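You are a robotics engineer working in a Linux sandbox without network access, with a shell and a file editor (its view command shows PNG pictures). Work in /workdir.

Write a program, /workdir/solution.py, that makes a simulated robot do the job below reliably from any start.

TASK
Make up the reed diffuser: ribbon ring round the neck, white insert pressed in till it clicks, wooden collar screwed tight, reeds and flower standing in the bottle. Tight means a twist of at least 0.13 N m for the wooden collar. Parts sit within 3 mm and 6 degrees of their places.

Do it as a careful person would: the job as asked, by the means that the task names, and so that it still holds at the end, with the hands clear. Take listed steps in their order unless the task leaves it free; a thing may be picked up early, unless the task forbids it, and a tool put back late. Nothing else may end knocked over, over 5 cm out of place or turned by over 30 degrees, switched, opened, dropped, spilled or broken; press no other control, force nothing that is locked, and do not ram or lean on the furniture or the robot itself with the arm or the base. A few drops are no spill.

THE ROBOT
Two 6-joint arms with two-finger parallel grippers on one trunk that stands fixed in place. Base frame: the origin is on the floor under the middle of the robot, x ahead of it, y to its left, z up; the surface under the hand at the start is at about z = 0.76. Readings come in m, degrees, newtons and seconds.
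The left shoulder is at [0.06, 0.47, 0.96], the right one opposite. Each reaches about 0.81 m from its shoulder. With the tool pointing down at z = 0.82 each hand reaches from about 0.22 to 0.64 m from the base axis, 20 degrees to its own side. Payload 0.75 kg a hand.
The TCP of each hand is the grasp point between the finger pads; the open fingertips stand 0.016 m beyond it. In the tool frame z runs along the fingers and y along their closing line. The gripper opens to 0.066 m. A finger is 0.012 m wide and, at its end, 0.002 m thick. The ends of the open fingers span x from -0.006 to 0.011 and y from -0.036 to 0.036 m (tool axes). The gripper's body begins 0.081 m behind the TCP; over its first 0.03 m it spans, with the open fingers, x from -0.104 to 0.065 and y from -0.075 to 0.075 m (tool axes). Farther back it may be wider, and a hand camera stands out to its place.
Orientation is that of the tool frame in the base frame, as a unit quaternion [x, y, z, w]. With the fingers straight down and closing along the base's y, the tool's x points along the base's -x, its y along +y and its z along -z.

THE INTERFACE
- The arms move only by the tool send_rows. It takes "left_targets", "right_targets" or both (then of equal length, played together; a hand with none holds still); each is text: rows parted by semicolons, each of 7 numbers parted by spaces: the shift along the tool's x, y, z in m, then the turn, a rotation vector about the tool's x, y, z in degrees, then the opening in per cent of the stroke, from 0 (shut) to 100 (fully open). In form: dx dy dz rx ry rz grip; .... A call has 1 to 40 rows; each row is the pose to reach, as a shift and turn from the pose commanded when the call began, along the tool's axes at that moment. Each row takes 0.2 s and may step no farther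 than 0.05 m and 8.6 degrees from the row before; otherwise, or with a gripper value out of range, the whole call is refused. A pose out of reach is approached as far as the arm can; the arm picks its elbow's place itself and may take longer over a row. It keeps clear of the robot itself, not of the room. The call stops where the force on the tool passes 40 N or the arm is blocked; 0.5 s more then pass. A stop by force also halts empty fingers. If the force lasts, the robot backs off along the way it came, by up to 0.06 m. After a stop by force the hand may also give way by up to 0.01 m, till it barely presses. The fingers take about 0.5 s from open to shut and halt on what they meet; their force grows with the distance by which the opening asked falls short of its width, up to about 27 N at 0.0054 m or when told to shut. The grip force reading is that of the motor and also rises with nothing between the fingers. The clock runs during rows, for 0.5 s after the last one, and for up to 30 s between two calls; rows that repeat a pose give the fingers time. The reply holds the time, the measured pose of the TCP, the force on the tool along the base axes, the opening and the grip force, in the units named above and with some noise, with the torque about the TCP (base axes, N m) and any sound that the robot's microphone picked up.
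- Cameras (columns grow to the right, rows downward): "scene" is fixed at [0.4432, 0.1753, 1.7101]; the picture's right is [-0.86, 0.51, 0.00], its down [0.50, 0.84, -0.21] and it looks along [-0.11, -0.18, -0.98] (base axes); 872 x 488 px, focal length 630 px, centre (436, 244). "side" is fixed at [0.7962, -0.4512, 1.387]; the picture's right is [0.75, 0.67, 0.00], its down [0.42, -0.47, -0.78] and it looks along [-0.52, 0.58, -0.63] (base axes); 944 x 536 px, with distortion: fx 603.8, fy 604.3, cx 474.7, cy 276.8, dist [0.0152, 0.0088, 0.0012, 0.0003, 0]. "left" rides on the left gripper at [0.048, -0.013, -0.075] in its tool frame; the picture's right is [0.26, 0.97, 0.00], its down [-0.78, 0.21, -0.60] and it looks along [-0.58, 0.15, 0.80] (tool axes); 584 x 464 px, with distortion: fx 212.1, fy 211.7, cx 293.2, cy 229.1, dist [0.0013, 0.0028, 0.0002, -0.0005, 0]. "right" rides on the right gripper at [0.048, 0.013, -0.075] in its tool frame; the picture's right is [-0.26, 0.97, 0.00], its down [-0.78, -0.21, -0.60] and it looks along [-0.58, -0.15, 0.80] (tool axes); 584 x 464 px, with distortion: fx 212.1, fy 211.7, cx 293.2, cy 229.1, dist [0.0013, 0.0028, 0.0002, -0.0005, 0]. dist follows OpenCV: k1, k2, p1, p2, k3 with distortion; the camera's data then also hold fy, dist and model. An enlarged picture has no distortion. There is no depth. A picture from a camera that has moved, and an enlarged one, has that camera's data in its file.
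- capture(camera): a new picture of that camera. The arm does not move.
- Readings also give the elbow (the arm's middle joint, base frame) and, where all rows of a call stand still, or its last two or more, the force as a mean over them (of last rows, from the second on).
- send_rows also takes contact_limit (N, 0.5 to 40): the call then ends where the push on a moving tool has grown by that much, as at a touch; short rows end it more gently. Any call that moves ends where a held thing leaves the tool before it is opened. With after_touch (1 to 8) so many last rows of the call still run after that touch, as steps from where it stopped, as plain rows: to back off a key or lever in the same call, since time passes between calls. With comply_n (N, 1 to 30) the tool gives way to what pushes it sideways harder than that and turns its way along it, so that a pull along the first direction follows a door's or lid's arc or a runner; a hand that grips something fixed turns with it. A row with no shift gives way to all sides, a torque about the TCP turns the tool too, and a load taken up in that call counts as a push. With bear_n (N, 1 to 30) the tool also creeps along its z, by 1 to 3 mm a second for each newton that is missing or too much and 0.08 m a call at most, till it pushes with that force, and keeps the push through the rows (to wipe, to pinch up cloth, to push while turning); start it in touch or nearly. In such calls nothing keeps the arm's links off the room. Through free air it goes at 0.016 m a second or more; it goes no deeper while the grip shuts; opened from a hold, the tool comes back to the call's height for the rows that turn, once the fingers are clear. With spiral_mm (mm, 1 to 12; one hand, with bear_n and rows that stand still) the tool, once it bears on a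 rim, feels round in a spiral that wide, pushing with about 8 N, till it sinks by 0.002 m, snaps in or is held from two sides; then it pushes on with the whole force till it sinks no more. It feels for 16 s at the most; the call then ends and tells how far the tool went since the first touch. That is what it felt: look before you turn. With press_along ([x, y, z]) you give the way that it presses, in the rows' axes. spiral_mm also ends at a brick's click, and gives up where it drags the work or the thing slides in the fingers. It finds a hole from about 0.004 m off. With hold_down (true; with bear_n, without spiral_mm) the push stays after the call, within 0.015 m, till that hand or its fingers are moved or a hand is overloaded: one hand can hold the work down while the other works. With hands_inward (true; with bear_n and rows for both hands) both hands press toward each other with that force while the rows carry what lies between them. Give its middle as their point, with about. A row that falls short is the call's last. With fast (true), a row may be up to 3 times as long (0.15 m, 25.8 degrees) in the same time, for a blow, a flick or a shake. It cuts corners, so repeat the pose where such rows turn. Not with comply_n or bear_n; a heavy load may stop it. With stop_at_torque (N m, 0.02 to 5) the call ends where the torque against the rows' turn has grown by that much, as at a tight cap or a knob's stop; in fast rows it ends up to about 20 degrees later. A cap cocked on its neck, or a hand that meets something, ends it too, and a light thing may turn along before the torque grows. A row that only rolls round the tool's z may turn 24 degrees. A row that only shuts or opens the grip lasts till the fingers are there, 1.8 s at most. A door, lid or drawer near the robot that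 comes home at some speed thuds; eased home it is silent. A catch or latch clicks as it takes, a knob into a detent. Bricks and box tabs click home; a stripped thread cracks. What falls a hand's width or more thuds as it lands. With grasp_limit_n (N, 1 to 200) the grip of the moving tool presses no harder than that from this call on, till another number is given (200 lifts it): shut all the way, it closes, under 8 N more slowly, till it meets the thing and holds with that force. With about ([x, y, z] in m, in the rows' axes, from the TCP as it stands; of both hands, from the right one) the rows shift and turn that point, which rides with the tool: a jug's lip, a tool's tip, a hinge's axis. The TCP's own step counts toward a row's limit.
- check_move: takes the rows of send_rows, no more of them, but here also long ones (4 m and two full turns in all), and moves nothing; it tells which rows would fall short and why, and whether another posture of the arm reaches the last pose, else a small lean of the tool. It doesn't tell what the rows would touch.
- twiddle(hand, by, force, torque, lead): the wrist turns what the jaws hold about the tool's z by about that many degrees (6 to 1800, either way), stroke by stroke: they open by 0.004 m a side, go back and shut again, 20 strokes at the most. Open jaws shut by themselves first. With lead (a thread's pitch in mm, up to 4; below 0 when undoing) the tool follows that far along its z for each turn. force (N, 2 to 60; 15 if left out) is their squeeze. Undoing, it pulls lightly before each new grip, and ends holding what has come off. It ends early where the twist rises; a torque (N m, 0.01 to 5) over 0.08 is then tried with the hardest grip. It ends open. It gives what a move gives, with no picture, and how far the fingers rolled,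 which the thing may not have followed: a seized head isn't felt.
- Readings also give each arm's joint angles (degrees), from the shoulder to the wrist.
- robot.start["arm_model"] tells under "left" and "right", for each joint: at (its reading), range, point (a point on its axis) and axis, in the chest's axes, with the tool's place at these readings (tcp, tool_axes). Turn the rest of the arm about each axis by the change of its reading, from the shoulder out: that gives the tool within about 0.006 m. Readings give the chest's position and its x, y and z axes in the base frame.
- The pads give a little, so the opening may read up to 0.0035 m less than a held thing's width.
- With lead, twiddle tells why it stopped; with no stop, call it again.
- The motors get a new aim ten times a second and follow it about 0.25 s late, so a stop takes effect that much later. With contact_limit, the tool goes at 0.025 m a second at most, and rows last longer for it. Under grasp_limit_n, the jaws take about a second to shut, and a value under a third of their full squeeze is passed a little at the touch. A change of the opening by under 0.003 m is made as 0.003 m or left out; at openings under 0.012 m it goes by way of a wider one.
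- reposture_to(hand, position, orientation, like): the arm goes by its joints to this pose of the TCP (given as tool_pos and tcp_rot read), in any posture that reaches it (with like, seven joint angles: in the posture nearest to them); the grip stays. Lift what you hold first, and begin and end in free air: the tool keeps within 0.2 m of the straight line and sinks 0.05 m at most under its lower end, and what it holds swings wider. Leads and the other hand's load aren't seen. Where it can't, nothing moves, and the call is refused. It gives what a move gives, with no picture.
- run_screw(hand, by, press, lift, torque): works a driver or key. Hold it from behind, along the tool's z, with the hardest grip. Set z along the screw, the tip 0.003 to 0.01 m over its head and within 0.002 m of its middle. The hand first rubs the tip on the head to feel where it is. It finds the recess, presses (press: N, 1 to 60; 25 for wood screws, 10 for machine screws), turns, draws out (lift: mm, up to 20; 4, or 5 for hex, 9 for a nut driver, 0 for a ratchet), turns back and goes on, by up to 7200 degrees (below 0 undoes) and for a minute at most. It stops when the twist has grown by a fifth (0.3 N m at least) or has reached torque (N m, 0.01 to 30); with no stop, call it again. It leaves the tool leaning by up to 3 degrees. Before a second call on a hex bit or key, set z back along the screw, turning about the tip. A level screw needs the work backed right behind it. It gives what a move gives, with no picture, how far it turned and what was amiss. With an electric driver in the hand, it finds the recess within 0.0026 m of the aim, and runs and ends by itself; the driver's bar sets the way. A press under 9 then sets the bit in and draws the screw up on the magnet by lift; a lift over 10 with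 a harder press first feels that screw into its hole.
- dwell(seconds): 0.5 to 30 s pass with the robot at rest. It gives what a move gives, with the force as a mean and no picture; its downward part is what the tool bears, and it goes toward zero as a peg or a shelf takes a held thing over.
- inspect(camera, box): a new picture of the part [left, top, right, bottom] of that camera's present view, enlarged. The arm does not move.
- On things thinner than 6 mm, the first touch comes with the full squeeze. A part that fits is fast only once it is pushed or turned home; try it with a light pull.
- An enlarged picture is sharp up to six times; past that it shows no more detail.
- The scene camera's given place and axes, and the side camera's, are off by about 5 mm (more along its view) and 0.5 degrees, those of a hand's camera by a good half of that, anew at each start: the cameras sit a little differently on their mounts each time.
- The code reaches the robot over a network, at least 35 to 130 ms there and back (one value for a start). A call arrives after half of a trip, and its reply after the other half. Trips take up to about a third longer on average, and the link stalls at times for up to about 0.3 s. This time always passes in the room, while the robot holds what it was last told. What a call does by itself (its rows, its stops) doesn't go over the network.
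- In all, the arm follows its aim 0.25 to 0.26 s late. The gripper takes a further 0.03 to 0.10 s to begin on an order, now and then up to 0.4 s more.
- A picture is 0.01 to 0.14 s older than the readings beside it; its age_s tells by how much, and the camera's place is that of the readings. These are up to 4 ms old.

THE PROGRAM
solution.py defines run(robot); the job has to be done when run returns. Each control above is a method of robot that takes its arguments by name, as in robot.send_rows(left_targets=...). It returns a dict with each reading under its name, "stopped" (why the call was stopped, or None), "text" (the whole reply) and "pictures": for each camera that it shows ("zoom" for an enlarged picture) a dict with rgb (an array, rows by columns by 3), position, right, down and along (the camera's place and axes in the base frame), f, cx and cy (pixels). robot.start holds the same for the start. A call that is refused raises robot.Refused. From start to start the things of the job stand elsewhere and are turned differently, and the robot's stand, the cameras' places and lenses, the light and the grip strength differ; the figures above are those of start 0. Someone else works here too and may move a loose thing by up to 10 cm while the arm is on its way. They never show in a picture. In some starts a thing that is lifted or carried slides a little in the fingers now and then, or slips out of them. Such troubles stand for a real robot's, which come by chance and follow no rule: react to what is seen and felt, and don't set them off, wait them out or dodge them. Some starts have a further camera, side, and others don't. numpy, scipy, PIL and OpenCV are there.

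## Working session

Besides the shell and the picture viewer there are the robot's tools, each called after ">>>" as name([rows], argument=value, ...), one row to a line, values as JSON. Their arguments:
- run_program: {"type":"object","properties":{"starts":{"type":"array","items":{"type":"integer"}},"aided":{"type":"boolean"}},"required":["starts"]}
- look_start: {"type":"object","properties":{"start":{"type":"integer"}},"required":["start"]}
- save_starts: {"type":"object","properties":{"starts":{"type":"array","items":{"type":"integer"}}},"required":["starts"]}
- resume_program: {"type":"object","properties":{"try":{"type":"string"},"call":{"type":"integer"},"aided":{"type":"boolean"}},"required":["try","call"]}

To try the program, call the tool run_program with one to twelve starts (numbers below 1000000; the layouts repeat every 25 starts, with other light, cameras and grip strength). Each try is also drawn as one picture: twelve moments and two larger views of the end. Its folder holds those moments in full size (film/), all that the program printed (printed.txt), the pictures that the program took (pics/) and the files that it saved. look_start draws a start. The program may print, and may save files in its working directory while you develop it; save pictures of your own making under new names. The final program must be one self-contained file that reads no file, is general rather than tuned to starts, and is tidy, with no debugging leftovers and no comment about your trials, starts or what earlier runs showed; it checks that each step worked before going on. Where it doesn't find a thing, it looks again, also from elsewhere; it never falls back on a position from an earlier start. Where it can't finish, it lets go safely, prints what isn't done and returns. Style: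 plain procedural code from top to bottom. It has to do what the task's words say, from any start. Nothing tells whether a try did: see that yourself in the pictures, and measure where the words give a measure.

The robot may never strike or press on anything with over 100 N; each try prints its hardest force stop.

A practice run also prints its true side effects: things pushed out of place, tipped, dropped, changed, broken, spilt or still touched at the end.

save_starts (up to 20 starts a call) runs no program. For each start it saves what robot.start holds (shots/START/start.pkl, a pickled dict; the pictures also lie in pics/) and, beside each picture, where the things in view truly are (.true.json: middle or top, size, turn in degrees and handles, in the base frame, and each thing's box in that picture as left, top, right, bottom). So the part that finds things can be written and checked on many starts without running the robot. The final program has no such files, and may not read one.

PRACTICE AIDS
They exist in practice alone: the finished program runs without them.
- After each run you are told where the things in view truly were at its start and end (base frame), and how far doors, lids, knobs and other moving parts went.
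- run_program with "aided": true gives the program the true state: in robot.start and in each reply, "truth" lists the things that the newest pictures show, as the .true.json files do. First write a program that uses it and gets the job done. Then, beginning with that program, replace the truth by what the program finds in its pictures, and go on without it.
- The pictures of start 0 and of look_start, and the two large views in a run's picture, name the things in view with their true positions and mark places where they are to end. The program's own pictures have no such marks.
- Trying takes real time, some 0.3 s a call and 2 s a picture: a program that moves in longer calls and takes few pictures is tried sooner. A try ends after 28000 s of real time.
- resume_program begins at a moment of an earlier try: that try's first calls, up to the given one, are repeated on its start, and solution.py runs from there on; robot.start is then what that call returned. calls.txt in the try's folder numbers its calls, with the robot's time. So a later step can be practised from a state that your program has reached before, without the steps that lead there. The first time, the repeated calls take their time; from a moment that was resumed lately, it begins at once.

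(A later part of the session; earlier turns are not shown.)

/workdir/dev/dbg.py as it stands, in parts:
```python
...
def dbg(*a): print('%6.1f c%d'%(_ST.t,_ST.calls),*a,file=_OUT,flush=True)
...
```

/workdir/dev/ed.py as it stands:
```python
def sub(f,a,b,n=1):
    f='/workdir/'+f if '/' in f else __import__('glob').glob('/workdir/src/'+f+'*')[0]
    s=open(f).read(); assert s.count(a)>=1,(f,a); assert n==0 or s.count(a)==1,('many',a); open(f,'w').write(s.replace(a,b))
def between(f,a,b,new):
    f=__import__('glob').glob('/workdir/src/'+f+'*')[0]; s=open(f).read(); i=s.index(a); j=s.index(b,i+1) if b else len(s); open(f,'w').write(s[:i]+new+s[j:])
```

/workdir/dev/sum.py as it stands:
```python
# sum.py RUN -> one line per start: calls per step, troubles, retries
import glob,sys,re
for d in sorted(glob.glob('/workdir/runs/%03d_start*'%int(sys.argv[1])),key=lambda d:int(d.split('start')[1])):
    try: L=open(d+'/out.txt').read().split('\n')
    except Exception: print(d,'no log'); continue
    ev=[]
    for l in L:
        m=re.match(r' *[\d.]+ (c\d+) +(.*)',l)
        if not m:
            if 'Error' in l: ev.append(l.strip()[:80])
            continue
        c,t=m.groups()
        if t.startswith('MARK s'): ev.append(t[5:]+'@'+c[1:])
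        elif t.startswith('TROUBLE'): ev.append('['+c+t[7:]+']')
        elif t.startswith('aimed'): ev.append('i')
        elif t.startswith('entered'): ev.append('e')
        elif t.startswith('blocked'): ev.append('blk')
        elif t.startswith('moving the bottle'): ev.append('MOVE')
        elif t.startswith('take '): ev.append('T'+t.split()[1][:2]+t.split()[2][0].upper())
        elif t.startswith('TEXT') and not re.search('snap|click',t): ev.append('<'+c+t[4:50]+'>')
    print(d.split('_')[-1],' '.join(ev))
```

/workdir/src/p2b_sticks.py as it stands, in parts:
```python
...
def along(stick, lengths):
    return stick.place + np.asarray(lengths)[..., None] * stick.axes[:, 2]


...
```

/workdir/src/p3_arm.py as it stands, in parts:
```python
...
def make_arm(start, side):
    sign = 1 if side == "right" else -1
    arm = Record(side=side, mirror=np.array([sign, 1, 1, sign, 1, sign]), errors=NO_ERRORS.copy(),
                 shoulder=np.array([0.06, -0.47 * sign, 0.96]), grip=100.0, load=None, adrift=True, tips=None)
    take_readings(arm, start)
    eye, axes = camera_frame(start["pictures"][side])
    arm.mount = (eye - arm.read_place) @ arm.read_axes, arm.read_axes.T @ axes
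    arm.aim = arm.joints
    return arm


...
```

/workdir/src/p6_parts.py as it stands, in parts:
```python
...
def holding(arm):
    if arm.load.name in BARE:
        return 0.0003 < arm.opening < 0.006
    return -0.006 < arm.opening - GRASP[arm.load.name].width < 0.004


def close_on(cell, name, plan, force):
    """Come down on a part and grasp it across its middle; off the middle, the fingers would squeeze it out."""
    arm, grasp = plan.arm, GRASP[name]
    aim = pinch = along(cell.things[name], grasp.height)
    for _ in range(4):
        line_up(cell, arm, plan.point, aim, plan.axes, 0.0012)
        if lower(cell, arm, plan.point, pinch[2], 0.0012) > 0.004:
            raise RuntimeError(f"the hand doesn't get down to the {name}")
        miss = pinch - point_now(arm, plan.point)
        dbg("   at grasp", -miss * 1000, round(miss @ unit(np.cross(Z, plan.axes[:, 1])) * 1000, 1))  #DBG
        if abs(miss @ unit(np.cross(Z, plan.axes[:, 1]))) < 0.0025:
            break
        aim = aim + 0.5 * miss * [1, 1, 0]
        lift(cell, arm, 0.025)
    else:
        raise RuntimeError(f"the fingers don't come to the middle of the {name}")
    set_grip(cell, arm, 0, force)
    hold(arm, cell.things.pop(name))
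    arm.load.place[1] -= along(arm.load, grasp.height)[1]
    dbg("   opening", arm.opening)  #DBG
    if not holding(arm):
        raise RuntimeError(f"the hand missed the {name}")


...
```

```bash
cd /workdir && cat > /tmp/e.py <<'E'
exec(open('/workdir/dev/ed.py').read())
sub('p6','''    aim = pinch = along(cell.things[name], grasp.height)
''','''    aim = pinch = along(cell.things[name], grasp.height - min(0.001 * arm.misses, 0.003, grasp.floor))
''')
sub('p6','''    dbg("   opening", arm.opening)  #DBG
    if not holding(arm):
''','''    dbg("   opening", arm.opening)  #DBG
    arm.misses = 0 if holding(arm) else arm.misses + 1
    if arm.misses:
''')
sub('p6','''    """Come down on a part and grasp it across its middle; off the middle, the fingers would squeeze it out."""''',
'''    """Come down on a part, a little lower after each miss, and grasp it across its middle, where it isn't squeezed out."""''')
sub('p3','''adrift=True, tips=None)''','''adrift=True, tips=None, misses=0)''')
E
python /tmp/e.py; sed -n 66,90p dev/dbg.py; sed -n 215,430p src/p6_parts.py
```

```text
        dbg('  ',t,'bottle',b['centre'],b['tilt'],[(np.round((np.array(r['centre'])-b['centre'])*1000).tolist(),r['tilt']) for r in _ST.reeds+[_ST.truth['flower']] if norm(np.array(r['centre'])-b['centre'])<0.11])
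def dbg_trouble(cell):
    if _ST.truth:
        look(cell); dbg_true('ring','insert','collar','bottle','flower','reed')
    _ST.troubles=getattr(_ST,'troubles',0)+1; dbg_mark(cell,'t%d'%_ST.troubles)
    if _ST.troubles>=12: raise SystemError('too many troubles')
_NEW=dict(lean=0*Z,variety=0.0,cloth=np.ones((400,640),"f4"))
        onward = plan_carry(cell, Record(name=name, place=place, axes=thing.axes), goal)
        first = onward and onward.score > 1.5 and plan_carry(cell, thing, place)
        if first and first.score > score + 0.1:
            take(cell, name, first)
            measure_load(cell, first.arm)
            return set_down(cell, first.arm, place, onward)


def holder_of(cell, name):
    return next((arm for arm in cell.arms if arm.load and arm.load.name == name), None)


def settle_fit(cell, view, found):
    """Fit a part whose lean is known only roughly."""
    for reach, lean in ((0.004, 8.0), (0.001, 4.0)):
        found = refit(cell, view, found, reach=reach, slack=(0.004,) * 3, lean=lean,
                      edges_of=shaded_outline if found.name == "insert" else outline)
    return found


def fit_swung(cell, view, thing, pivot, axis):
    """Fit a part that may have swung about an axis through a pivot."""
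    best = None
    for degrees in (0, 12, -12, 24, -24, 36, -36):
        swung = spin(np.radians(degrees) * axis)
        found = settle_fit(cell, view, Record(name=thing.name, place=pivot + swung @ (thing.place - pivot), axes=swung @ thing.axes))
        if best is None or found.match > best.match + 0.03:
            best = found
        if best.match > 0.8:
            break
    dbg("   swung", thing.name, round(best.match, 2), np.round((best.place - thing.place) * 1000, 1), np.round(best.axes[:2, 2] * 57.3, 1))  #DBG
    dbg_compare(best)  #DBG
    return best


def fit_load(cell, arm):
    thing, grasp = carried(arm), GRASP[arm.load.name]
    pinch = along(thing, grasp.height)
    return fit_swung(cell, look(cell, arm, pinch, 0.012 + 0.5 * grasp.width), thing, pinch, tool_pose(arm)[1][:, 1])


def measure_load(cell, arm):
    """See how a hand holds its part, which may have slid or swung between the fingers."""
    found = fit_load(cell, arm)
    if not holding(arm) or found.match < GOOD_MATCH[found.name] - 0.1:
        raise RuntimeError(f"the {found.name} has slipped in the fingers")
    hold(arm, found)


def measure_bottle(cell, arm):
    """Measure the bottle closely, from a hand that is over it. Gives the place of its mouth."""
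    bottle, screens, best = cell.things["bottle"], others_than(cell, "bottle"), None
    view = look(cell, arm, bottle.place + [0.06 * Z, (MOUTH + 0.01) * Z], 0.03)
    for shift in np.vstack([0 * Z, circle(0.0022, 0, 6)]):
        found = Record(name="bottle", place=bottle.place + shift, axes=bottle.axes)
        for reach, slack in ((0.002, (0.002, 0.002, 0.001)), (0.0007, (0.002,) * 3)):
            found = refit(cell, view, found, screens, reach=reach, slack=slack, lean=0.3, edges_of=rim_outline)
        if best is None or found.match > best.match:
            best = found
        if best.match > 0.75:
            break
    dbg("   bottle", round(best.match, 2))  #DBG
    dbg_compare(best)  #DBG
    if not best.good:
        raise RuntimeError("the bottle isn't where it was")
    set_thing(cell, on_table(view, best))
    return along(best, MOUTH)


def measure_on_neck(cell, arm, name):
    """The pose of a part that sits about upright on the bottle, as the hand over it sees it, and how far above its seat."""
    look_at_part(cell, arm, "bottle", 0.015)
    bottle = cell.things["bottle"]
    seat, best = along(bottle, SEAT[name]), None
    view = look(cell, arm, seat + STACK[name][-1][2] / 2 * Z, 0.035)
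    neck = [Record(name="neck", place=bottle.place, axes=np.eye(3))] * (name == "ring")
    for rise in (0, 0.005):
        found = Record(name=name, place=seat + rise * Z, axes=np.eye(3))
        for reach in (0.004, 0.001):
            found = refit(cell, view, found, neck, reach=reach, slack=(0.002,) * 3, lean=0.5 if name == "ring" else 3.0)
        if best is None or found.match > best.match + 0.05:
            best = found
    best.rise = (best.place - seat)[2]
    best.good = best.match > GOOD_MATCH[name] - 0.15 and norm((best.place - seat)[:2]) < 0.006
    dbg("   on neck", name, round(best.match, 2), np.round((best.place - seat) * 1000, 1), np.round(best.axes[:2, 2] * 57.3, 1))  #DBG
    return best


def sits_on_neck(cell, arm, name):
    """Whether a part sits level and low on the bottle. If it does, it counts as fitted."""
    cell.things.pop(name, None)
    found = measure_on_neck(cell, arm, name)
    dbg_true(name)  #DBG
    if found.good and found.rise < 0.008 and angle_between(found.axes[:, 2], Z) < 8:
        cell.fitted.append(name)
        set_thing(cell, cell.things["bottle"])
    return name in cell.fitted


def fit_cocked(cell, arm, name, before=None):
    """The pose of a part that hangs askew on the bottle's rim, near the one it was seen in before if there is one."""
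    mouth = along(cell.things["bottle"], MOUTH)
    view = look(cell, arm, mouth, 0.04)
    guesses = [Record(name=name, place=mouth + shift - 0.005 * axes[:, 2], axes=axes)
               for axes in (turn(2, np.arange(0, 360, 45))[:, None] @ turn(1, [15, 35])).reshape(-1, 3, 3)
               for shift in np.vstack([0 * Z, circle(0.004, 0, 3)])]
    found = max((settle_fit(cell, view, guess) for guess in ([before] if before else guesses)), key=lambda found: found.match)
    dbg("   cocked", round(found.match, 2), np.round((found.place - mouth) * 1000, 1), np.round(found.axes[:2, 2] * 57.3, 1))  #DBG
    if found.match < GOOD_MATCH[name] + 0.05 or angle_between(found.axes[:, 2], Z) < 7:
        raise RuntimeError(f"the {name} isn't to be seen")
    return face_bow(view, found) if name == "ring" else found


def draw_off(cell, arm, axis):
    """Lift a part that is askew off the bottle, at first along its own axis, lest its low side hook the neck.

    Unless the bottle is then seen on the table, it has come along and is put back.
    """
    place, axes = tool_pose(arm)
    advance(cell, arm, 0 * Z, place + 0.012 * axis, axes)
    lift(cell, arm, 0.04)
    try:
        look_at_part(cell, arm, "bottle", 0.02)
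    except RuntimeError:
        lower(cell, arm, 0 * Z, place[2])
        set_grip(cell, arm, arm.opening + 0.02)
        arm.load = None
        raise


def pull_off(cell, arm, name):
    """Take a part that hangs askew off the bottle, closing the fingers along the line on which it is level."""
    found, grasp = fit_cocked(cell, arm, name), GRASP[name]
    axes = np.vstack([tool_axes(np.arange(0, 360, 7.5), lean) for lean in (0, 10, 20)])
    over_rim = along(found, grasp.height)[2] - TABLE - MOUTH - 0.002
    point = (FINGERTIP - (np.clip(over_rim, 0.003, 0.007) if name == "insert" else 0.007)) * Z
    level = np.abs(axes[:, :, 1] @ unit(found.axes[:, 2] * [1, 1, 0])) < 0.2
    plan = best_plan(best_pose(cell, each, point, along(found, grasp.height), axes, hand_beads(grasp.width + 0.02),
                               bottle_parts(cell), level) for each in cell.arms)
    if plan is None:
        raise RuntimeError(f"no hand gets at the {name} on the bottle")
    set_grip(cell, plan.arm, grasp.width + 0.02)
    go_over(cell, plan.arm, plan.joints, 0.045)
    found = fit_cocked(cell, plan.arm, name, found if plan.arm is arm else None)
    line_up(cell, plan.arm, point, along(found, grasp.height), plan.axes, 0.0012)
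    cell.things[name] = fit_cocked(cell, plan.arm, name, found)
    close_on(cell, name, plan, 5)
    set_grip(cell, plan.arm, 0, 12)
    draw_off(cell, plan.arm, found.axes[:, 2] if name == "ring" else Z)


def plan_over_neck(cell, arm, axes, opening, cost=0.0):
    """The best of some ways to hold a part over the bottle. If none will do, the part is put down, to be taken anew."""
    name, mouth = arm.load.name, along(cell.things["bottle"], MOUTH)
    plan = best_pose(cell, arm, arm.load.place, mouth, axes, hand_beads(opening), bottle_parts(cell), angle_between(axes[..., 2], -Z) < 33, cost)
    if plan.score < 0:
        put_aside(cell, arm)
        raise RuntimeError(f"the hand can't hold the {name} over the bottle")
    return plan


def enter_neck(cell, arm, offset):
    """Line a ring or collar up with the bottle's mouth and lower it a little over the rim.

    Gives the place of the mouth.
    """
    plan = plan_over_neck(cell, arm, upright(arm), STROKE)
    go_over(cell, arm, plan.joints, 0.055)
    look_at_part(cell, arm, "bottle", 0.015)
    for above, tolerance in ((0.025, 0.002), (0.007, 0.0012), (0.0025, 0.0012), (-0.0055, 0.0007)):
        if above > 0:
            mouth = measure_bottle(cell, arm)
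        if above > 0.005:
            measure_load(cell, arm)
        axes = swing(plan.axes @ arm.load.axes[:, 2], Z) @ plan.axes
        line_up(cell, arm, arm.load.place, mouth + offset, axes, tolerance, skew=1.5 if above > 0.005 else 3)
        if above < 0:
            shift_aim(cell, arm, arm.load.place, mouth[2] + above + 0.001 - carried(arm).place[2])
        lower(cell, arm, arm.load.place, mouth[2] + above, 0.002 if above > 0 else 0.001)
    return mouth


def caught_on_rim(cell, arm, mouth):
    """The axis of a part that has entered the neck, if one side has stayed on the rim; else None. In doubt it goes deeper."""
    for doubt in (0.0025, 0.0048):
        thought, found = carried(arm), fit_load(cell, arm)
        swung = norm((thought.axes[:, 2] - found.axes[:, 2])[:2])
        depth = mouth[2] - thought.place[2] - 0.015 * swung - max((found.place - thought.place)[2] - 0.001, 0)
        dbg("   entered", np.round((thought.place - mouth) * 1000, 1), round(depth * 1000, 1))  #DBG
        if depth > 0.0048:
            return None
        if depth < doubt:
            return found.axes[:, 2]
        lower(cell, arm, arm.load.place, min(mouth[2] - 0.009, thought.place[2] - 0.003), 0.001)


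def slip_over_neck(cell, arm, height):
    """Lower the ring or the collar over the bottle's neck to a height, and let go."""
    # A lowered hand creeps toward its shoulder, so it aims a little beyond the neck.
    name, offset = arm.load.name, 0.0005 * unit((cell.things["bottle"].place - arm.shoulder) * [1, 1, 0])
    for _ in range(4):
        mouth = enter_neck(cell, arm, offset)
        axis = caught_on_rim(cell, arm, mouth)
        if axis is None:
            break
        offset = offset - 0.001 * axis * [1, 1, 0] / max(norm(axis[:2]), 0.1)
        draw_off(cell, arm, axis)
        measure_load(cell, arm)
    if axis is not None or lower(cell, arm, arm.load.place, mouth[2] - MOUTH + height) > 0.005:
        raise RuntimeError(f"the {name} doesn't go over the neck")
    release(cell, arm, GRASP[name].width + 0.02)
    lift(cell, arm, 0.06)
```

```bash
cd /workdir && cat src/p9a_sticks.py
```

```text
# ---------------------------------------------------------------- the reeds and the flower

# Heights of a stick's tip over the standing sticks, over the hole and in it, and of the fingers when they let go.
OVER_STICKS, OVER_HOLE, IN_HOLE, LET_GO = 0.210, 0.145, 0.122, 0.218
# How far from its tip a stick is held, from the best to the worst: for the bottle, and just to move it.
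HIGH_GRIPS, ANY_GRIPS = (0.178, 0.184, 0.168), (0.178, 0.160, 0.140, 0.120, 0.100, 0.080)
# The tool's leans and rolls against a stick, from the best to the worst.
FROM_THE_SIDE = [(70, 180), (55, 180), (85, 180), (40, 180)]
FROM_ABOVE = [(90, 180), (90, 0), (80, 180), (80, 0), (105, 180), (105, 0), (120, 180), (120, 0)]


def gripped_at(load):
    return -load.place @ load.axes[:, 2]


def plan_entry(cell, arm, load):
    """How a hand can lower a stick into the bottle on the shoulder's arc, which leans it outward as it sinks."""
    hole = along(cell.things["bottle"], IN_HOLE)
    descent = RAISE * np.degrees((IN_HOLE + gripped_at(load) - LET_GO) / norm(hole - arm.shoulder))
    axes = turn(2, np.arange(0, 360, 7.5)) @ turn(1, 180) @ swing(load.axes[:, 2], -Z)
    waist = np.nan_to_num(joints_for(arm, hole - axes @ load.place, axes)[:, 0]) * arm.mirror[0]
    axes = spin(np.radians(4) * turn(2, waist)[..., 1]) @ axes
    joints = joints_for(arm, hole - axes @ load.place, axes)
    plan = best_pose(cell, arm, 0 * Z, *links(arm, joints - descent)[2:], hand_beads(STROKE), ("reeds",))
    if plan.score > 0:
        plan.joints = plan.joints + descent
        plan.axes = links(arm, plan.joints)[3]
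        plan.up = plan.axes @ load.axes[:, 2]
    return plan


def plan_stick(cell, key, grips=HIGH_GRIPS):
    """The best hand and way to take a stick, from the side if it stands and from above if it lies; None if there is none."""
    stick, plans = cell.things[key], []
    lies = stick.axes[2, 2] < 0.7
    for order, length in enumerate(grips if lies else grips[:1]):
        place, opening = along(stick, length), 0.015 if lies else 0.026
        point = (FINGERTIP - min(0.012, place[2] - TABLE - 0.0005)) * Z
        for rank, (lean, roll) in enumerate(FROM_ABOVE if lies else FROM_THE_SIDE):
            axes = stick.axes @ tool_axes(np.arange(0, 360, 7.5), lean, roll)
            downward = (axes[:, 2, 2] < 0) & (np.abs(axes[:, 2, 1]) < (0.5 if stick.name == "flower" else 0.14))
            load = Record(place=point - length * stick.axes[:, 2] @ axes[0], axes=axes[0].T @ stick.axes)
            for arm in cell.arms:
                plan = best_pose(cell, arm, point, place, axes, hand_beads(opening), (key,), downward | (not lies))
                if plan.score > 0 and grips is HIGH_GRIPS:
                    plan.score = min(plan.score, plan_entry(cell, arm, load).score)
                plan.score -= 0.05 * rank + 0.05 * order
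                plan.key, plan.length, plan.opening = key, length, opening
                plans.append(plan)
        if any(plan.score > 1.4 for plan in plans):
            break
    return best_plan(plans)


def fit_block(cell, view, rise):
    found = cell.things["block"]
    for reach in (0.012, 0.004):
        found = refit(cell, view, found, reach=reach, slack=(0.01, 0.01, rise), lean=1.0)
    dbg("   block", round(found.match, 2), found.count, np.round((found.place - cell.things["block"].place) * 1000, 1))  #DBG
    return found


def look_at_stick(cell, arm, key):
    """Measure where a stick lies, or the block in which it stands, with a hand's camera."""
    stick = cell.things[key]
    if key in BARE:
        found = refit_stick(look(cell, arm), stick, 0.015)
    else:
        view = look(cell, arm, cell.things["block"].place, 0.11)
        found = fit_block(cell, view, 0.003)
        sure = found.good and found.count >= (30 if norm(found.place - cell.things["block"].place) < 0.005 else 70)
        found = sure and Record(full=found.full, **vars(on_table(view, found)))
    if not found:
        raise RuntimeError(f"the {stick.name} isn't where it was")
    set_thing(cell, found)
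    dbg("   seen", key, np.round((along(cell.things[key], 0.178) - along(stick, 0.178)) * 1000, 1))  #DBG


def block_stays(cell, arm):
    """Whether the block is still on the table, as the scene camera sees it, or else the hand that has no reed."""
    block, watcher = cell.things["block"], other_arm(cell, arm)
    corners = block.place + np.array([[x, y, 1] for x in (-0.5, 0.5) for y in (-0.5, 0.5)]) * BLOCK @ block.axes.T
    for looker, edges in ((None, 80), (watcher, 45), (watcher, 25)):
        if looker:
            set_grip(cell, watcher, STROKE)
            travel(cell, watcher, vantages(cell, watcher, corners, arm_now(arm))[0], margin=0.04)
        found = fit_block(cell, look(cell, looker, block.place, 0.11), 0.02)
        if found.good and found.count >= edges:
            return found.place[2] < TABLE + 0.008
    return False


def draw_reed(cell, arm):
    """Draw a reed straight up, nearly out of its hole. If it binds there and the light block comes along, put both back."""
    place, axes = tool_pose(arm)
    advance(cell, arm, 0 * Z, place + 0.019 * Z, axes)
    stays = block_stays(cell, arm)
    dbg_true("block")  #DBG
    if not stays:
        advance(cell, arm, 0 * Z, place, axes)
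        set_grip(cell, arm, 0.026)
        arm.load = None
        raise RuntimeError("the reed sticks in the block")


def take_stick(cell, plan):
    """Grasp a stick near its top, and lift it."""
    arm, key = plan.arm, plan.key
    dbg("take", key, arm.side, np.round(plan.joints), round(angle_between(plan.axes[:, 2], -Z)), round(plan.score, 2), plan.length)  #DBG
    set_grip(cell, arm, STROKE)
    go_over(cell, arm, plan.joints, 0.07)
    before = cell.things[key]
    look_at_stick(cell, arm, key)
    stick = cell.things[key]
    place, axes = along(stick, plan.length), swing(before.axes[:, 2], stick.axes[:, 2]) @ plan.axes
    roomy = merits(cell, arm, plan.point, place, axes[None], hand_beads(0.028), (key,))[1][0] > 0.2
    set_grip(cell, arm, 0.028 if roomy else plan.opening)
    line_up(cell, arm, plan.point, place, axes, 0.0015)
    short = lower(cell, arm, plan.point, place[2], 0.001)
    dbg("   at stick", roomy, np.round((point_now(arm, plan.point) - place) @ axes * 1000, 1))  #DBG
    if short > 0.005:
        raise RuntimeError(f"the hand doesn't get down to the {stick.name}")
    set_grip(cell, arm, 0, 15)
    hold(arm, stick)
    arm.load.place[1] -= along(arm.load, plan.length)[1]
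    dbg("   opening", arm.opening)  #DBG
    if not holding(arm):
        raise RuntimeError(f"the hand missed the {stick.name}")
    if key not in BARE:
        draw_reed(cell, arm)
        cell.things["block"].full.remove(key)
    del cell.things[key]
    lift(cell, arm, 0.06)


def vantages(cell, arm, points, avoid):
    """Two postures from which a hand's camera looks down on an upright row of points, from unlike sides.

    The best backdrop is the cloth, and the worst the robot's black trunk.
    """
    random, tries, middle = cell.random, 6000, points.mean(axis=0)
    bearing = heading(middle - arm.shoulder) + random.uniform(-80, 80, tries)
    sight = turn(2, bearing)[..., 0] * random.uniform(0.12, 0.28, (tries, 1)) - Z * random.uniform(0.1, 0.26, (tries, 1))
    axes = tool_axes(bearing + random.uniform(-40, 40, tries), random.uniform(0, 90, tries), random.uniform(0, 360, tries))
    joints = joints_for(arm, middle - sight - axes @ arm.mount[0], axes)
    facing = angle_between(axes @ arm.mount[1][:, 2], sight) < 35
    joints = joints[facing & (range_left(joints) > 4) & (np.abs(joints[:, 3]) < 100)][:500]
    gaps = clearance(arm, joints, hand_beads(arm.opening), np.vstack([obstacles(cell, arm), avoid]))
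    able, corner = [], table_grid()[0, 0]
    for posture, gap in zip(joints[gaps > 0.035], gaps[gaps > 0.035]):
        pose = links(arm, posture)[2:]
        view = lens(cell, arm, pose)
        screens = np.vstack([placed(finger_beads(arm.opening) + [0, 0, 0, 0.004], *pose), avoid])
        beyond = at_height(view, points, TABLE) - corner
        backdrop = sample(cell.cloth, beyond[:, 1::-1] / GRID, outside=0.3) - 0.7 * (beyond[:, 0] < 0.03)
        plain = backdrop * ~behind(view.eye, 3 * points - 2 * view.eye, screens)
        shown = np.mean((~behind(view.eye, points, screens) & in_view(view, project(view, points), 25)) * (0.55 + 0.45 * plain))
        able.append((posture, view.eye - middle, 2 * shown + 5 * min(gap, 0.06) - norm(view.eye - middle)))
    if len(able) < 2:
        raise RuntimeError(f"the {arm.side} hand finds no place to watch from")
    joints, eyes, merit = [np.array(column) for column in zip(*able)]
    apart = np.abs(np.sin(np.radians(heading(eyes)[:, None] - heading(eyes))))
    score = merit[:, None] + merit + 2 * np.minimum(apart, 0.8) - 0.002 * np.abs(joints[:, None] - joints).max(axis=2)
    pair = np.unravel_index(np.argmax(score), score.shape)
    dbg("   vantages", len(able), np.round(merit[list(pair)], 2), round(apart[pair], 2), np.round(eyes[list(pair)], 2).tolist())  #DBG
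    return list(joints[list(pair)])


def watch_stick(cell, arm, lengths, reach):
    """Find a stretch of the stick in a hand with the other hand's camera, gauged by the collar.

    Gives the normal and the offset of the plane through the camera in which the stick lies.
    """
    ends, collar = along(carried(arm), lengths), cell.things["collar"]
    for spare in (reach, 0.1):
        view, found = look(cell, other_arm(cell, arm), np.vstack([ends, collar.place]), 0.02 + spare), collar
        for width in (0.012, 0.005, 0.002):
            found = refit(cell, view, found, reach=width, slack=(0.004, 0.004, 0.002), lean=1.0)
        if found.match < 0.4:
            raise RuntimeError("the bottle isn't where it was")
        shift, sight = along(collar, 0.015) - along(found, 0.015), unit(along(found, 0.015) - view.eye)
        view.eye = view.eye + shift - sight * (shift @ sight)
        seen = trace(view, arm.load.name, *ends, spare, min(spare, 0.02))
        dbg("   watch", round(found.match, 2), np.round(shift * 1000, 1), round(seen.match, 2))  #DBG
        if seen.match > 0.42:
            normal = unit(np.cross(seen.a - view.eye, seen.b - view.eye))
            return np.r_[normal, normal @ view.eye]
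    raise RuntimeError(f"the {arm.load.name} has slipped in the fingers")


def measure_stick(cell, arm, postures, reach):
    """Measure how a hand holds its stick, from two postures of the other hand. Gives by how many degrees it has swung."""
    stick, planes = carried(arm), []
    lengths = [max(TABLE + OVER_HOLE - 0.01 - stick.place[2], 0), gripped_at(arm.load) - 0.012]
    postures.reverse()
    for joints in postures:
        if norm(other_arm(cell, arm).aim - joints) > 1:
            travel(cell, other_arm(cell, arm), joints, margin=0.04)
        planes.append(watch_stick(cell, arm, lengths, reach))
    planes, way = np.array(planes), stick.axes[:, 2]
    low, top = [np.linalg.solve(np.vstack([planes[:, :3], way]), np.r_[planes[:, 3], end @ way]) for end in along(stick, lengths)]
    dbg("   stick", np.round((np.array([low, top]) - along(stick, lengths)) * 1000, 1).tolist())  #DBG
    hold(arm, stick_at(stick.name, top - lengths[1] * unit(top - low), top))
    return angle_between(top - low, way)


def right_in_hole(cell, arm, hole, lean):
    """Turn a stick about the hole with the wrist alone, till it leans by so many degrees and its tip is off the wall."""
    before = carried(arm)
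    up = np.radians(lean) * unit(before.axes[:2, 2])

    def misfit(change):
        stick = carried(arm, links(arm, joints + np.r_[0, 0, 0, change])[2:])
        off = along(stick, (hole - stick.place)[2] / stick.axes[2, 2]) - hole
        return np.r_[off[:2] / 0.0007, (stick.axes[:2, 2] - up) / 0.03, (stick.place - before.place)[2] / 0.004, change / 10]

    for share in (0.5, 0.8):
        joints = exact_joints(arm)
        follow(cell, arm, list(line(arm.aim, arm.aim + share * np.r_[0, 0, 0, least_squares(misfit, np.zeros(3)).x], 5)[1:]))
        joints = exact_joints(arm)  #DBG
        dbg("   righted", np.round(misfit(np.zeros(3))[:5] * [0.7, 0.7, 1.7, 1.7, 4], 1))  #DBG


def aim_stick(cell, arm, plan, postures, target):
    """Bring a stick's tip over the collar so that it sinks onto a target. Gives whether it is well aimed."""
    def miss():
        return point_at(arm, landing(arm, exact_joints(arm), arm.load.place, target[2]), arm.load.place) - target

    line_up(cell, arm, arm.load.place, target, swing(plan.axes @ arm.load.axes[:, 2], plan.up) @ plan.axes, 0.001, skew=2)
    if not feel_down(cell, arm, arm.load.place, TABLE + OVER_HOLE, 0.012):
        return False
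    measure_stick(cell, arm, postures, 0.012)
    dbg("   miss", np.round(miss() * 1000, 1))  #DBG
    for _ in range(4):
        if 0.0012 < norm(miss()) < 0.008:
            wrist_turn(cell, arm, arm.load.place, 0 * Z, -0.7 * miss())
            dbg("   nudged", np.round(miss() * 1000, 1))  #DBG
    return norm(miss()) < 0.003


def sink_stick(cell, arm, postures, hole):
    """Feel a stick through the hole and on down. Gives whether it went in; its tip may land on the insert or on other sticks."""
    if not feel_down(cell, arm, arm.load.place, TABLE + 0.1, 0.003):
        return False
    measure_stick(cell, arm, postures, 0.012)
    dbg("   through", np.round((along(carried(arm), (hole - carried(arm).place)[2]) - hole) * 1000, 1))  #DBG
    return norm(along(carried(arm), (hole - carried(arm).place)[2]) - hole) < HOLE["collar"] \
        and feel_down(cell, arm, arm.load.place, TABLE + LET_GO - gripped_at(arm.load), 0.005)


def views_from(cell, arm, postures, place):
    """Enlarged views of a place from each of some postures."""
    views = []
    postures.reverse()
    for joints in postures:
        if norm(arm.aim - joints) > 1:
            travel(cell, arm, joints, margin=0.04)
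        views.append(look(cell, arm, place, 0.06))
    return views


def head_stays_up(cell, arm, postures):
    """Open the hand on the flower's stem. Gives whether its head stays up, as the other hand sees it before and after."""
    watcher, head, squares, sums = other_arm(cell, arm), along(carried(arm), STEM + HEAD / 2), 0, 0
    views = views_from(cell, watcher, postures, head)
    set_grip(cell, arm, STROKE)
    send(cell, arm, [arm.aim] * 5)
    for before, after in zip(views[::-1], views_from(cell, watcher, postures, head)):
        half = int(0.014 * before.focal[0] / norm(head - before.eye))
        patch = cv2.getRectSubPix(before.image, (2 * half + 1,) * 2, project(before, head).tolist())
        _, match, _, corner = cv2.minMaxLoc(cv2.matchTemplate(after.image, patch, cv2.TM_CCOEFF_NORMED))
        dbg("   head match", round(match, 2))  #DBG
        if match < 0.75:
            return False
        sight = ray(after, np.array(corner) + half)
        across = np.eye(3) - np.outer(sight, sight)
        squares, sums = squares + across, sums + across @ after.eye
    dbg("   head moved", np.round((np.linalg.solve(squares, sums) - head) * 1000, 1))  #DBG
    return np.linalg.solve(squares, sums)[2] > head[2] - 0.010


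def let_stick_go(cell, arm):
    set_grip(cell, arm, STROKE if arm.load.name == "flower" else 0.03)
    arm.load = None
    slide(cell, arm, 0.015 * Z - 0.07 * tool_pose(arm)[1][:, 2])


def stand_in_bottle(cell, arm):
    """Lower the stick in a hand through the collar's hole, watched by the other hand, and let go."""
    name, watcher, hole = arm.load.name, other_arm(cell, arm), along(cell.things["bottle"], IN_HOLE)
    plan = plan_entry(cell, arm, arm.load)
    if plan.score < 0:
        raise RuntimeError(f"the hand can't hold the {name} over the bottle")
    dbg("entry", name, arm.side, np.round(plan.joints), round(plan.score, 2))  #DBG
    park(cell, watcher)
    set_grip(cell, watcher, STROKE)
    travel(cell, arm, landing(arm, plan.joints, arm.load.place, TABLE + OVER_STICKS + 0.02), pace=0.7)
    centres, radii = arm_beads(arm, plan.joints + np.array([[-9], [0], [10]]) * RAISE, hand_beads(0.01))
    postures = vantages(cell, watcher, line(hole, hole + 0.22 * Z, 12), beads(centres.reshape(-1, 3), np.tile(radii, 3)))
    # The hole is freest on the side from which the standing reeds lean away.
    for bearing in (180, 135, 225, 180, 90, 270, 0):
        if measure_stick(cell, arm, postures, 0.04) > 10 or not holding(arm):
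            raise RuntimeError(f"the {name} has slipped in the fingers")
        if aim_stick(cell, arm, plan, postures, hole + 0.0025 * turn(2, bearing) @ cell.lean) and sink_stick(cell, arm, postures, hole):
            break
        dbg_stick(cell, arm, "blocked")  #DBG
        lift(cell, arm, TABLE + OVER_STICKS - carried(arm).place[2])
    else:
        raise RuntimeError(f"the {name} doesn't go into the bottle")
    right_in_hole(cell, arm, hole, 7 if name == "reed" else 0)
    dbg_stick(cell, arm, "in")  #DBG
    if name == "flower" and head_stays_up(cell, arm, postures):
        set_grip(cell, arm, 0, 8)
        raise RuntimeError("the flower has jammed between the reeds")
    cell.lean = unit(carried(arm).axes[:, 2] * [1, 1, 0])
    let_stick_go(cell, arm)
    cell.fitted.append("reeds" if name == "reed" else name)
    set_thing(cell, cell.things["bottle"])
    dbg_stick(cell, arm, "free")  #DBG
    park(cell, watcher)


def lay_down(cell, arm):
    """Lay the stick in a hand on a free strip of the table, if there is one."""
    spots, way, length = free_spots(cell, carried(arm)), arm.load.axes[:, 2], gripped_at(arm.load)
    axes, grip = tool_axes(BEARINGS, 0) @ swing(way, np.sign(way[0]) * X), along(arm.load, length)
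    for place in spots:
        strips = place + (axes @ way)[:, None] * (np.linspace(0.02, 0.21, 5) - length)[:, None]
        free = norm(strips[:, :, None] - spots).min(axis=2).max(axis=1) < 0.018
        plan = free.any() and best_pose(cell, arm, grip, place + 0.022 * Z, axes, hand_beads(0.03), allowed=free)
        if plan and plan.score > 1.5:
            name = arm.load.name
            go_over(cell, arm, plan.joints, 0.05)
            line_up(cell, arm, grip, place + 0.022 * Z, plan.axes, 0.005, skew=3)
            lower(cell, arm, grip, TABLE + (0.02 if name == "flower" else 0.014), 0.003)
            set_grip(cell, arm, 0.02)
            cell.things[name], arm.load = carried(arm), None
            lift(cell, arm, 0.06)
            search(cell, [name])
            return


def shift_stick(cell, key):
    """Move a stick that lies on the table to a free strip of it."""
    plan = plan_stick(cell, key, ANY_GRIPS)
    if plan is None:
        raise RuntimeError(f"no hand gets at the {key}")
    take_stick(cell, plan)
    lay_down(cell, plan.arm)


def put_stick(cell, name):
    """Stand a reed or the flower in the bottle. One that lies too near another thing is moved first."""
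    for moved in (False, True):
        if holder_of(cell, name) is None:
            plan = best_plan([plan_stick(cell, key) for key, thing in cell.things.items() if thing.name == name])
            if name in cell.things and not moved and (plan is None or plan.score < 1.1):
                shift_stick(cell, name)
            elif plan is None:
                raise RuntimeError(f"no hand can bring the {name} to the bottle")
            else:
                take_stick(cell, plan)
    stand_in_bottle(cell, holder_of(cell, name))
```

```bash
cd /workdir && python dev/sum.py 76 | cut -c1-900
```

```text
start27 s1@52 s2@52 TriL e e s3@100 TinR TinL i s4@196 s5@217 s6@217 TcoL e s7@259 s8@412 T1R blk blk blk blk blk blk blk [c486 the reed doesn't go into the bottle] T3R T2R s9@719 TflL s10@796
start28 s1@50 s2@50 TriR e e s3@128 TinL i s4@200 s5@222 s6@222 TcoR e s7@268 s8@414 T1R T2R T3R s9@655 TflR s10@731
start30 s1@50 s2@50 TriR e s3@97 TinR TinL i s4@205 s5@227 s6@227 TcoL e s7@268 s8@417 T1R T2R T3R s9@660 TflL s10@736
start31 s1@50 s2@50 TriL e e s3@101 TinL i s4@165 s5@187 s6@187 TcoL e e s7@226 s8@381 T1R T3L T2R s9@623 TflL s10@708
start34 s1@50 MOVE TboL s2@76 TflL TriR e s3@145 TinL i s4@215 s5@239 s6@239 TcoL e e s7@290 s8@439 T3L T1R T2R s9@677 TflL s10@752
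start35 s1@54 MOVE TboR s2@90 TriR e s3@134 TinR i i i s4@278 s5@308 s6@308 TcoR e e s7@363 s8@513 T1R T2R T3R s9@750 TflR s10@829
start36 s1@52 MOVE TboL s2@91 TriL e e s3@140 TinL i s4@207 s5@228 MOVE TboL s6@257 TcoL e e s7@304 s8@435 T2L T3L T1L s9@661 TflR s10@741
start37 s1@50 s2@50 TriR e [c92 the ring doesn't sit right on the bottle] s3@121 TinL i s4@194 s5@223 s6@223 TcoL e s7@277 s8@442 T1R T2R T3R s9@684 TflR blk blk blk blk s10@880
start40 s1@50 MOVE TboL <c69 left stopped in row 4 (left hand): the held t> [c69 the left hand was stopped in row 4 (left hand): the held thing left the tool; the commanded pose is now the measured one] s2@82 TriL e e s3@130 TinL i [c215 the insert doesn't sit right on the bottle] i i i i i i [c551 the insert doesn't find the bore] TinL i i s4@682 s5@702 s6@702 TcoL e <c756 left left hand out of reach, approached as fa> s7@759 s8@933 T1L T2L [c1044 the reed has slipped in the fingers] [c1058 the reed has slipped in the fingers] T3L TreL s9@1239 TflL s10@1321
start42 s1@50 s2@50 TriL e e s3@102 TinL [c116 the hand missed the insert] TinL [c141 the hand missed the insert] TinL [c166 the hand missed the insert] TinL [c193 the hand missed the insert] TinL [c217 the hand missed the insert] TinL [c243 the hand missed the insert] TinL [c268 the hand missed the insert] TinL <c295 left stopped in row 4 (left hand): the held t> [c295 the left hand was stopped in row 4 (left hand): the held thing left the tool; the commanded pose is now the measured one] TinL TinL i i [c483 the hand can't hold the insert over the bottle] TinL [c510 the hand missed the insert]
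```

```bash
cd /workdir && awk '/take 1 right/{f=1} f' runs/076_start27/out.txt | grep -v "line_up\|travel\|advance" | cut -c1-210 | head -70
```

```text
 479.7 c412 take 1 right [ 40.  49.  60.  61. 104.  69.] 70 1.87 0.178
 484.3 c415    block 0.86 127 [-1.2  0.4 -1.3]
 484.3 c415    seen 1 [-1.1  0.  -0. ]
 491.3 c422    at stick True [-0.2 -0.8  0. ]
 493.8 c423    opening 0.0019
 500.7 c431    block 1.0 147 [0.8 0.6 2.7]
 500.7 c431    TRUE block [0.335 0.01  0.76 ] yaw -88.0 tilt 0
 502.5 c432 entry reed right [ 51.  33.  64.  43.  26. 135.] 1.87
 508.2 c434    vantages 330 [1.14 1.35] 0.88 [[-0.11, 0.17, 0.2], [0.08, 0.15, 0.19]]
 514.2 c436    watch 0.92 [-1.8 -1.3 -1.8] 0.91
 516.7 c438    watch 0.94 [ 1.3 -2.8 -2.6] 0.9
 516.7 c438    stick [[1.6, 2.4, 0.1], [0.4, -1.2, -0.0]]
 519.3 c440    feel [203.4 -13.3 -25.3] -1.6
 520.3 c441    feel [196.6  -8.2 -25.3] 2.3
 520.3 c442    blocked bottle [0.444, 0.082, 0.819] 0 [([-84.0, -35.0, 40.0], 0)]
 521.6 c444    watch 0.89 [ 1.2 -2.3 -2.6] 0.9
 524.0 c446    watch 0.95 [-1.9 -1.6 -2.3] 0.89
 524.0 c446    stick [[0.1, 0.8, 0.0], [-0.0, 0.4, 0.0]]
 525.2 c447    feel [203.5 -17.2 -30. ] 0.8
 526.2 c448    feel [199.5  -9.3 -30. ] -2.2
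 526.2 c449    blocked bottle [0.444, 0.082, 0.819] 0 [([-84.0, -35.0, 40.0], 0)]
 527.5 c451    watch 0.93 [-1.8 -1.6 -2.1] 0.87
 529.9 c453    watch 0.94 [ 1.  -2.6 -2.3] 0.88
 529.9 c453    stick [[-0.4, -0.1, -0.0], [-0.4, -0.5, -0.0]]
 531.1 c454    feel [204.8 -16.5 -29.3] 2.1
 532.1 c455    feel [200.1  -9.2 -29.3] -0.9
 532.1 c456    blocked bottle [0.444, 0.082, 0.819] 0 [([-84.0, -35.0, 40.0], 0)]
 533.5 c458    watch 0.94 [ 1.3 -2.5 -2.6] 0.88
 535.9 c460    watch 0.91 [-1.6 -1.2 -1.8] 0.89
 535.9 c460    stick [[0.0, -0.1, -0.0], [-0.5, 0.8, 0.0]]
 537.1 c461    feel [204.7 -16.4 -29.5] -0.9
 538.1 c462    feel [201.1  -7.9 -29.5] 2.4
 538.1 c463    blocked bottle [0.444, 0.082, 0.819] 0 [([-84.0, -35.0, 40.0], 0)]
 539.4 c465    watch 0.89 [-1.3 -0.9 -1. ] 0.89
 541.8 c467    watch 0.89 [ 0.8 -2.6 -2.1] 0.85
 541.8 c467    stick [[0.5, 1.0, 0.1], [-0.0, -1.0, -0.1]]
 543.0 c468    feel [203.7 -15.8 -28.4] 2.6
 544.0 c469    feel [199.2  -8.3 -28.4] 2.0
 544.0 c470    blocked bottle [0.444, 0.082, 0.819] 0 [([-84.0, -35.0, 40.0], 0)]
 545.3 c472    watch 0.93 [ 1.  -2.2 -2.1] 0.84
 547.8 c474    watch 0.88 [-1.9 -1.5 -2. ] 0.88
 547.8 c474    stick [[0.7, -0.3, 0.0], [-0.1, 0.9, 0.1]]
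 549.0 c475    feel [203.7 -16.5 -29.2] 3.0
 550.0 c476    feel [197.2 -11.1 -29.2] -1.2
 550.0 c477    blocked bottle [0.444, 0.082, 0.819] 0 [([-84.0, -35.0, 40.0], 0)]
 551.3 c479    watch 0.88 [-1.8 -1.5 -2. ] 0.86
 553.8 c481    watch 0.93 [ 1.3 -2.5 -2.8] 0.81
 553.8 c481    stick [[0.5, 0.4, 0.0], [0.3, 0.0, 0.0]]
 556.2 c483    feel [207.8 -16.2 -28. ] -0.2
 557.2 c484    feel [202.4  -9.6 -28. ] 1.6
 557.2 c485    blocked bottle [0.444, 0.082, 0.819] 0 [([-84.0, -35.0, 40.0], 0)]
 558.5 c486 TROUBLE the reed doesn't go into the bottle
 558.5 c487    TRUE ring [0.4435 0.0824 0.8515] yaw -150.0 tilt 0
 558.5 c487    TRUE insert [0.444  0.082  0.8675] yaw -30.0 tilt 0
 558.5 c487    TRUE collar [0.444 0.082 0.863] yaw -124.0 tilt 0
 558.5 c487    TRUE bottle [0.444 0.082 0.76 ] yaw 36.0 tilt 0
 558.5 c487    TRUE flower [0.446, 0.246, 0.771] yaw -168.0 tilt 86
 558.5 c487    TRUE reeds [([0.308, 0.045, 0.859], 0), ([0.441, 0.077, 1.072], 5), ([0.36, 0.047, 0.859], 0)]
 558.5 c487 MARK t1
 568.9 c495    survey bottle [0.4533 0.0834 0.76  ] 
 568.9 c496    survey block [0.3443 0.0119 0.76  ] [2, 3]
 568.9 c497    survey flower [0.478  0.1354 0.7621] 
 568.9 c497 entry reed right [ 48.  35.  58.  48.  37. 129.] 1.86
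 580.5 c499    vantages 339 [1.24 1.08] 0.81 [[-0.2, 0.14, 0.12], [-0.01, 0.2, 0.14]]
 584.4 c501    watch 0.93 [-2.6 -2.8 -0.1] 0.85
 587.6 c503    watch 1.0 [ 2.6 -2.  -0.4] 0.76
 587.6 c503    stick [[-0.3, 1.5, 0.0], [-1.1, -1.6, -0.1]]
 591.8 c506    feel [230.1  -8.1 -12.3] 3.9
 592.7 c507    feel [215.5 -10.6 -10.2] -2.4
 593.7 c508    feel [205.3  -8.9 -10.6] 1.7
```

```bash
cd /workdir && awk '/take flower/{f=1} f' runs/076_start37/out.txt | grep -v "line_up\|travel\|advance\|watch" | cut -c1-250 | awk '/feel/{l=$0; n++; next} {if(n){print "  (" n " feels) " l; n=0} print}' | head -70
```

```text
 861.4 c684 take flower right [ 52.  26. 114.  -1.  53.  50.] 11 1.83 0.178
 868.1 c687    seen flower [ 2.   0.1 -0.2]
 873.6 c692    at stick True [ 0.8 -0.5  0.3]
 876.0 c693    opening 0.0015
 877.6 c694 entry flower right [ 78.  45.  58. -87.  87. -82.] 1.83
 888.0 c697    vantages 154 [1.03 1.11] 0.75 [[-0.06, 0.24, 0.23], [0.1, 0.15, 0.22]]
 895.7 c701    stick [[-5.5, 1.3, 0.1], [-1.2, -0.9, -0.1]]
  (7 feels)  907.6 c711    feel [141.5  -9.6  -8.5] -0.5
 909.7 c714    stick [[-2.4, 4.5, -0.1], [0.9, -2.0, 0.1]]
 909.7 c714    miss [-3.2  3.7  0. ]
 911.7 c715    nudged [-2.3  2.8  0. ]
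 913.3 c716    nudged [-0.8  1.2  0. ]
 915.0 c717    nudged [-0.1  1.   0. ]
  (11 feels)  926.4 c728    feel [118.   -0.1  -8.6] 6.6
 926.4 c729    blocked bottle [0.359, 0.032, 0.819] 0 [([-4.0, 2.0, 47.0], 9), ([0.0, 4.0, 47.0], 7), ([3.0, 1.0, 47.0], 7)]
 930.8 c733    stick [[0.3, -3.7, -0.4], [-1.9, 2.0, 0.3]]
  (6 feels)  940.3 c741    feel [148.   -7.9  -9.6] 1.3
 942.4 c744    stick [[-1.9, 2.2, -0.0], [0.1, -1.2, 0.0]]
 942.4 c744    miss [-1.9  1.8  0. ]
 944.4 c745    nudged [-2.2  1.5  0. ]
 946.0 c746    nudged [-2.4 -0.7  0. ]
 947.7 c747    nudged [0.3 0.6 0. ]
  (16 feels)  964.4 c763    feel [ 98.4 -10.  -10. ] 0.9
 966.6 c766    stick [[0.3, 11.4, -1.0], [-0.3, -2.7, 0.2]]
 966.6 c766    through [-0.8 10.4 -0. ]
 966.6 c767    blocked bottle [0.359, 0.032, 0.819] 0 [([-4.0, 2.0, 47.0], 9), ([0.0, 4.0, 47.0], 7), ([3.0, 1.0, 47.0], 7)]
 971.3 c771    stick [[1.3, -16.7, -3.7], [0.1, 4.1, 0.9]]
  (7 feels)  980.4 c779    feel [141.2 -11.6 -11.5] 0.0
 983.0 c783    stick [[-2.7, 14.7, -0.5], [1.2, -5.6, 0.2]]
 983.0 c783    miss [-2.6 13.1  0. ]
 983.0 c784    blocked bottle [0.359, 0.032, 0.819] 0 [([-4.0, 2.0, 47.0], 9), ([0.0, 4.0, 47.0], 7), ([3.0, 1.0, 47.0], 7)]
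 987.5 c788    stick [[3.1, -14.4, -3.2], [-0.9, 5.6, 1.2]]
  (7 feels)  998.9 c798    feel [141.4  -9.4 -10.8] 0.9
1001.1 c801    stick [[-2.4, 4.4, -0.1], [1.0, -3.8, 0.1]]
1001.1 c801    miss [-2.6  4.4  0. ]
1003.0 c802    nudged [-2.5  2.3  0. ]
1004.6 c803    nudged [-1.4  1.1  0. ]
1006.3 c804    nudged [ 0.3 -0.3  0. ]
  (12 feels) 1018.9 c816    feel [116.4   1.2  -9.1] 8.8
1018.9 c817    blocked bottle [0.359, 0.032, 0.819] 0 [([-4.0, 2.0, 47.0], 9), ([0.0, 4.0, 47.0], 7), ([4.0, 1.0, 47.0], 7)]
1023.2 c821    stick [[-0.9, -4.4, -0.6], [-2.2, 2.5, 0.4]]
  (7 feels) 1034.0 c830    feel [137.8 -11.1 -11.8] 1.4
1036.3 c833    stick [[-2.0, 0.9, -0.0], [0.3, -0.6, 0.0]]
1036.3 c833    miss [-2.1  0.9  0. ]
1038.2 c834    nudged [-2.   0.4  0. ]
1039.9 c835    nudged [-1.2  0.5  0. ]
1041.5 c836    nudged [-0.3  0.7  0. ]
  (13 feels) 1055.1 c849    feel [101.4  -8.9 -10.1] 2.5
1057.3 c852    stick [[0.5, 7.3, -0.7], [-0.6, -1.4, 0.2]]
1057.3 c852    through [-0.4  8.  -0. ]
  (13 feels) 1071.2 c865    feel [ 36.3  -9.  -10.9] 3.0
1072.7 c866    righted [ 0.3  2.5  2.2  4.8 -3.1]
1074.1 c867    righted [ 0.2  0.8  1.3  0.9 -3.5]
1074.1 c868    in bottle [0.359, 0.032, 0.819] 0 [([-5.0, 0.0, 47.0], 9), ([0.0, 3.0, 47.0], 11), ([4.0, 1.0, 48.0], 7), ([1.0, 1.0, 95.0], 6)]
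1081.4 c876    head match 0.64
1084.3 c879    free bottle [0.359, 0.032, 0.819] 0 [([-5.0, 0.0, 47.0], 9), ([-1.0, 3.0, 47.0], 11), ([4.0, 1.0, 48.0], 6), ([0.0, 3.0, 69.0], 9)]
1089.7 c880 MARK s10
```

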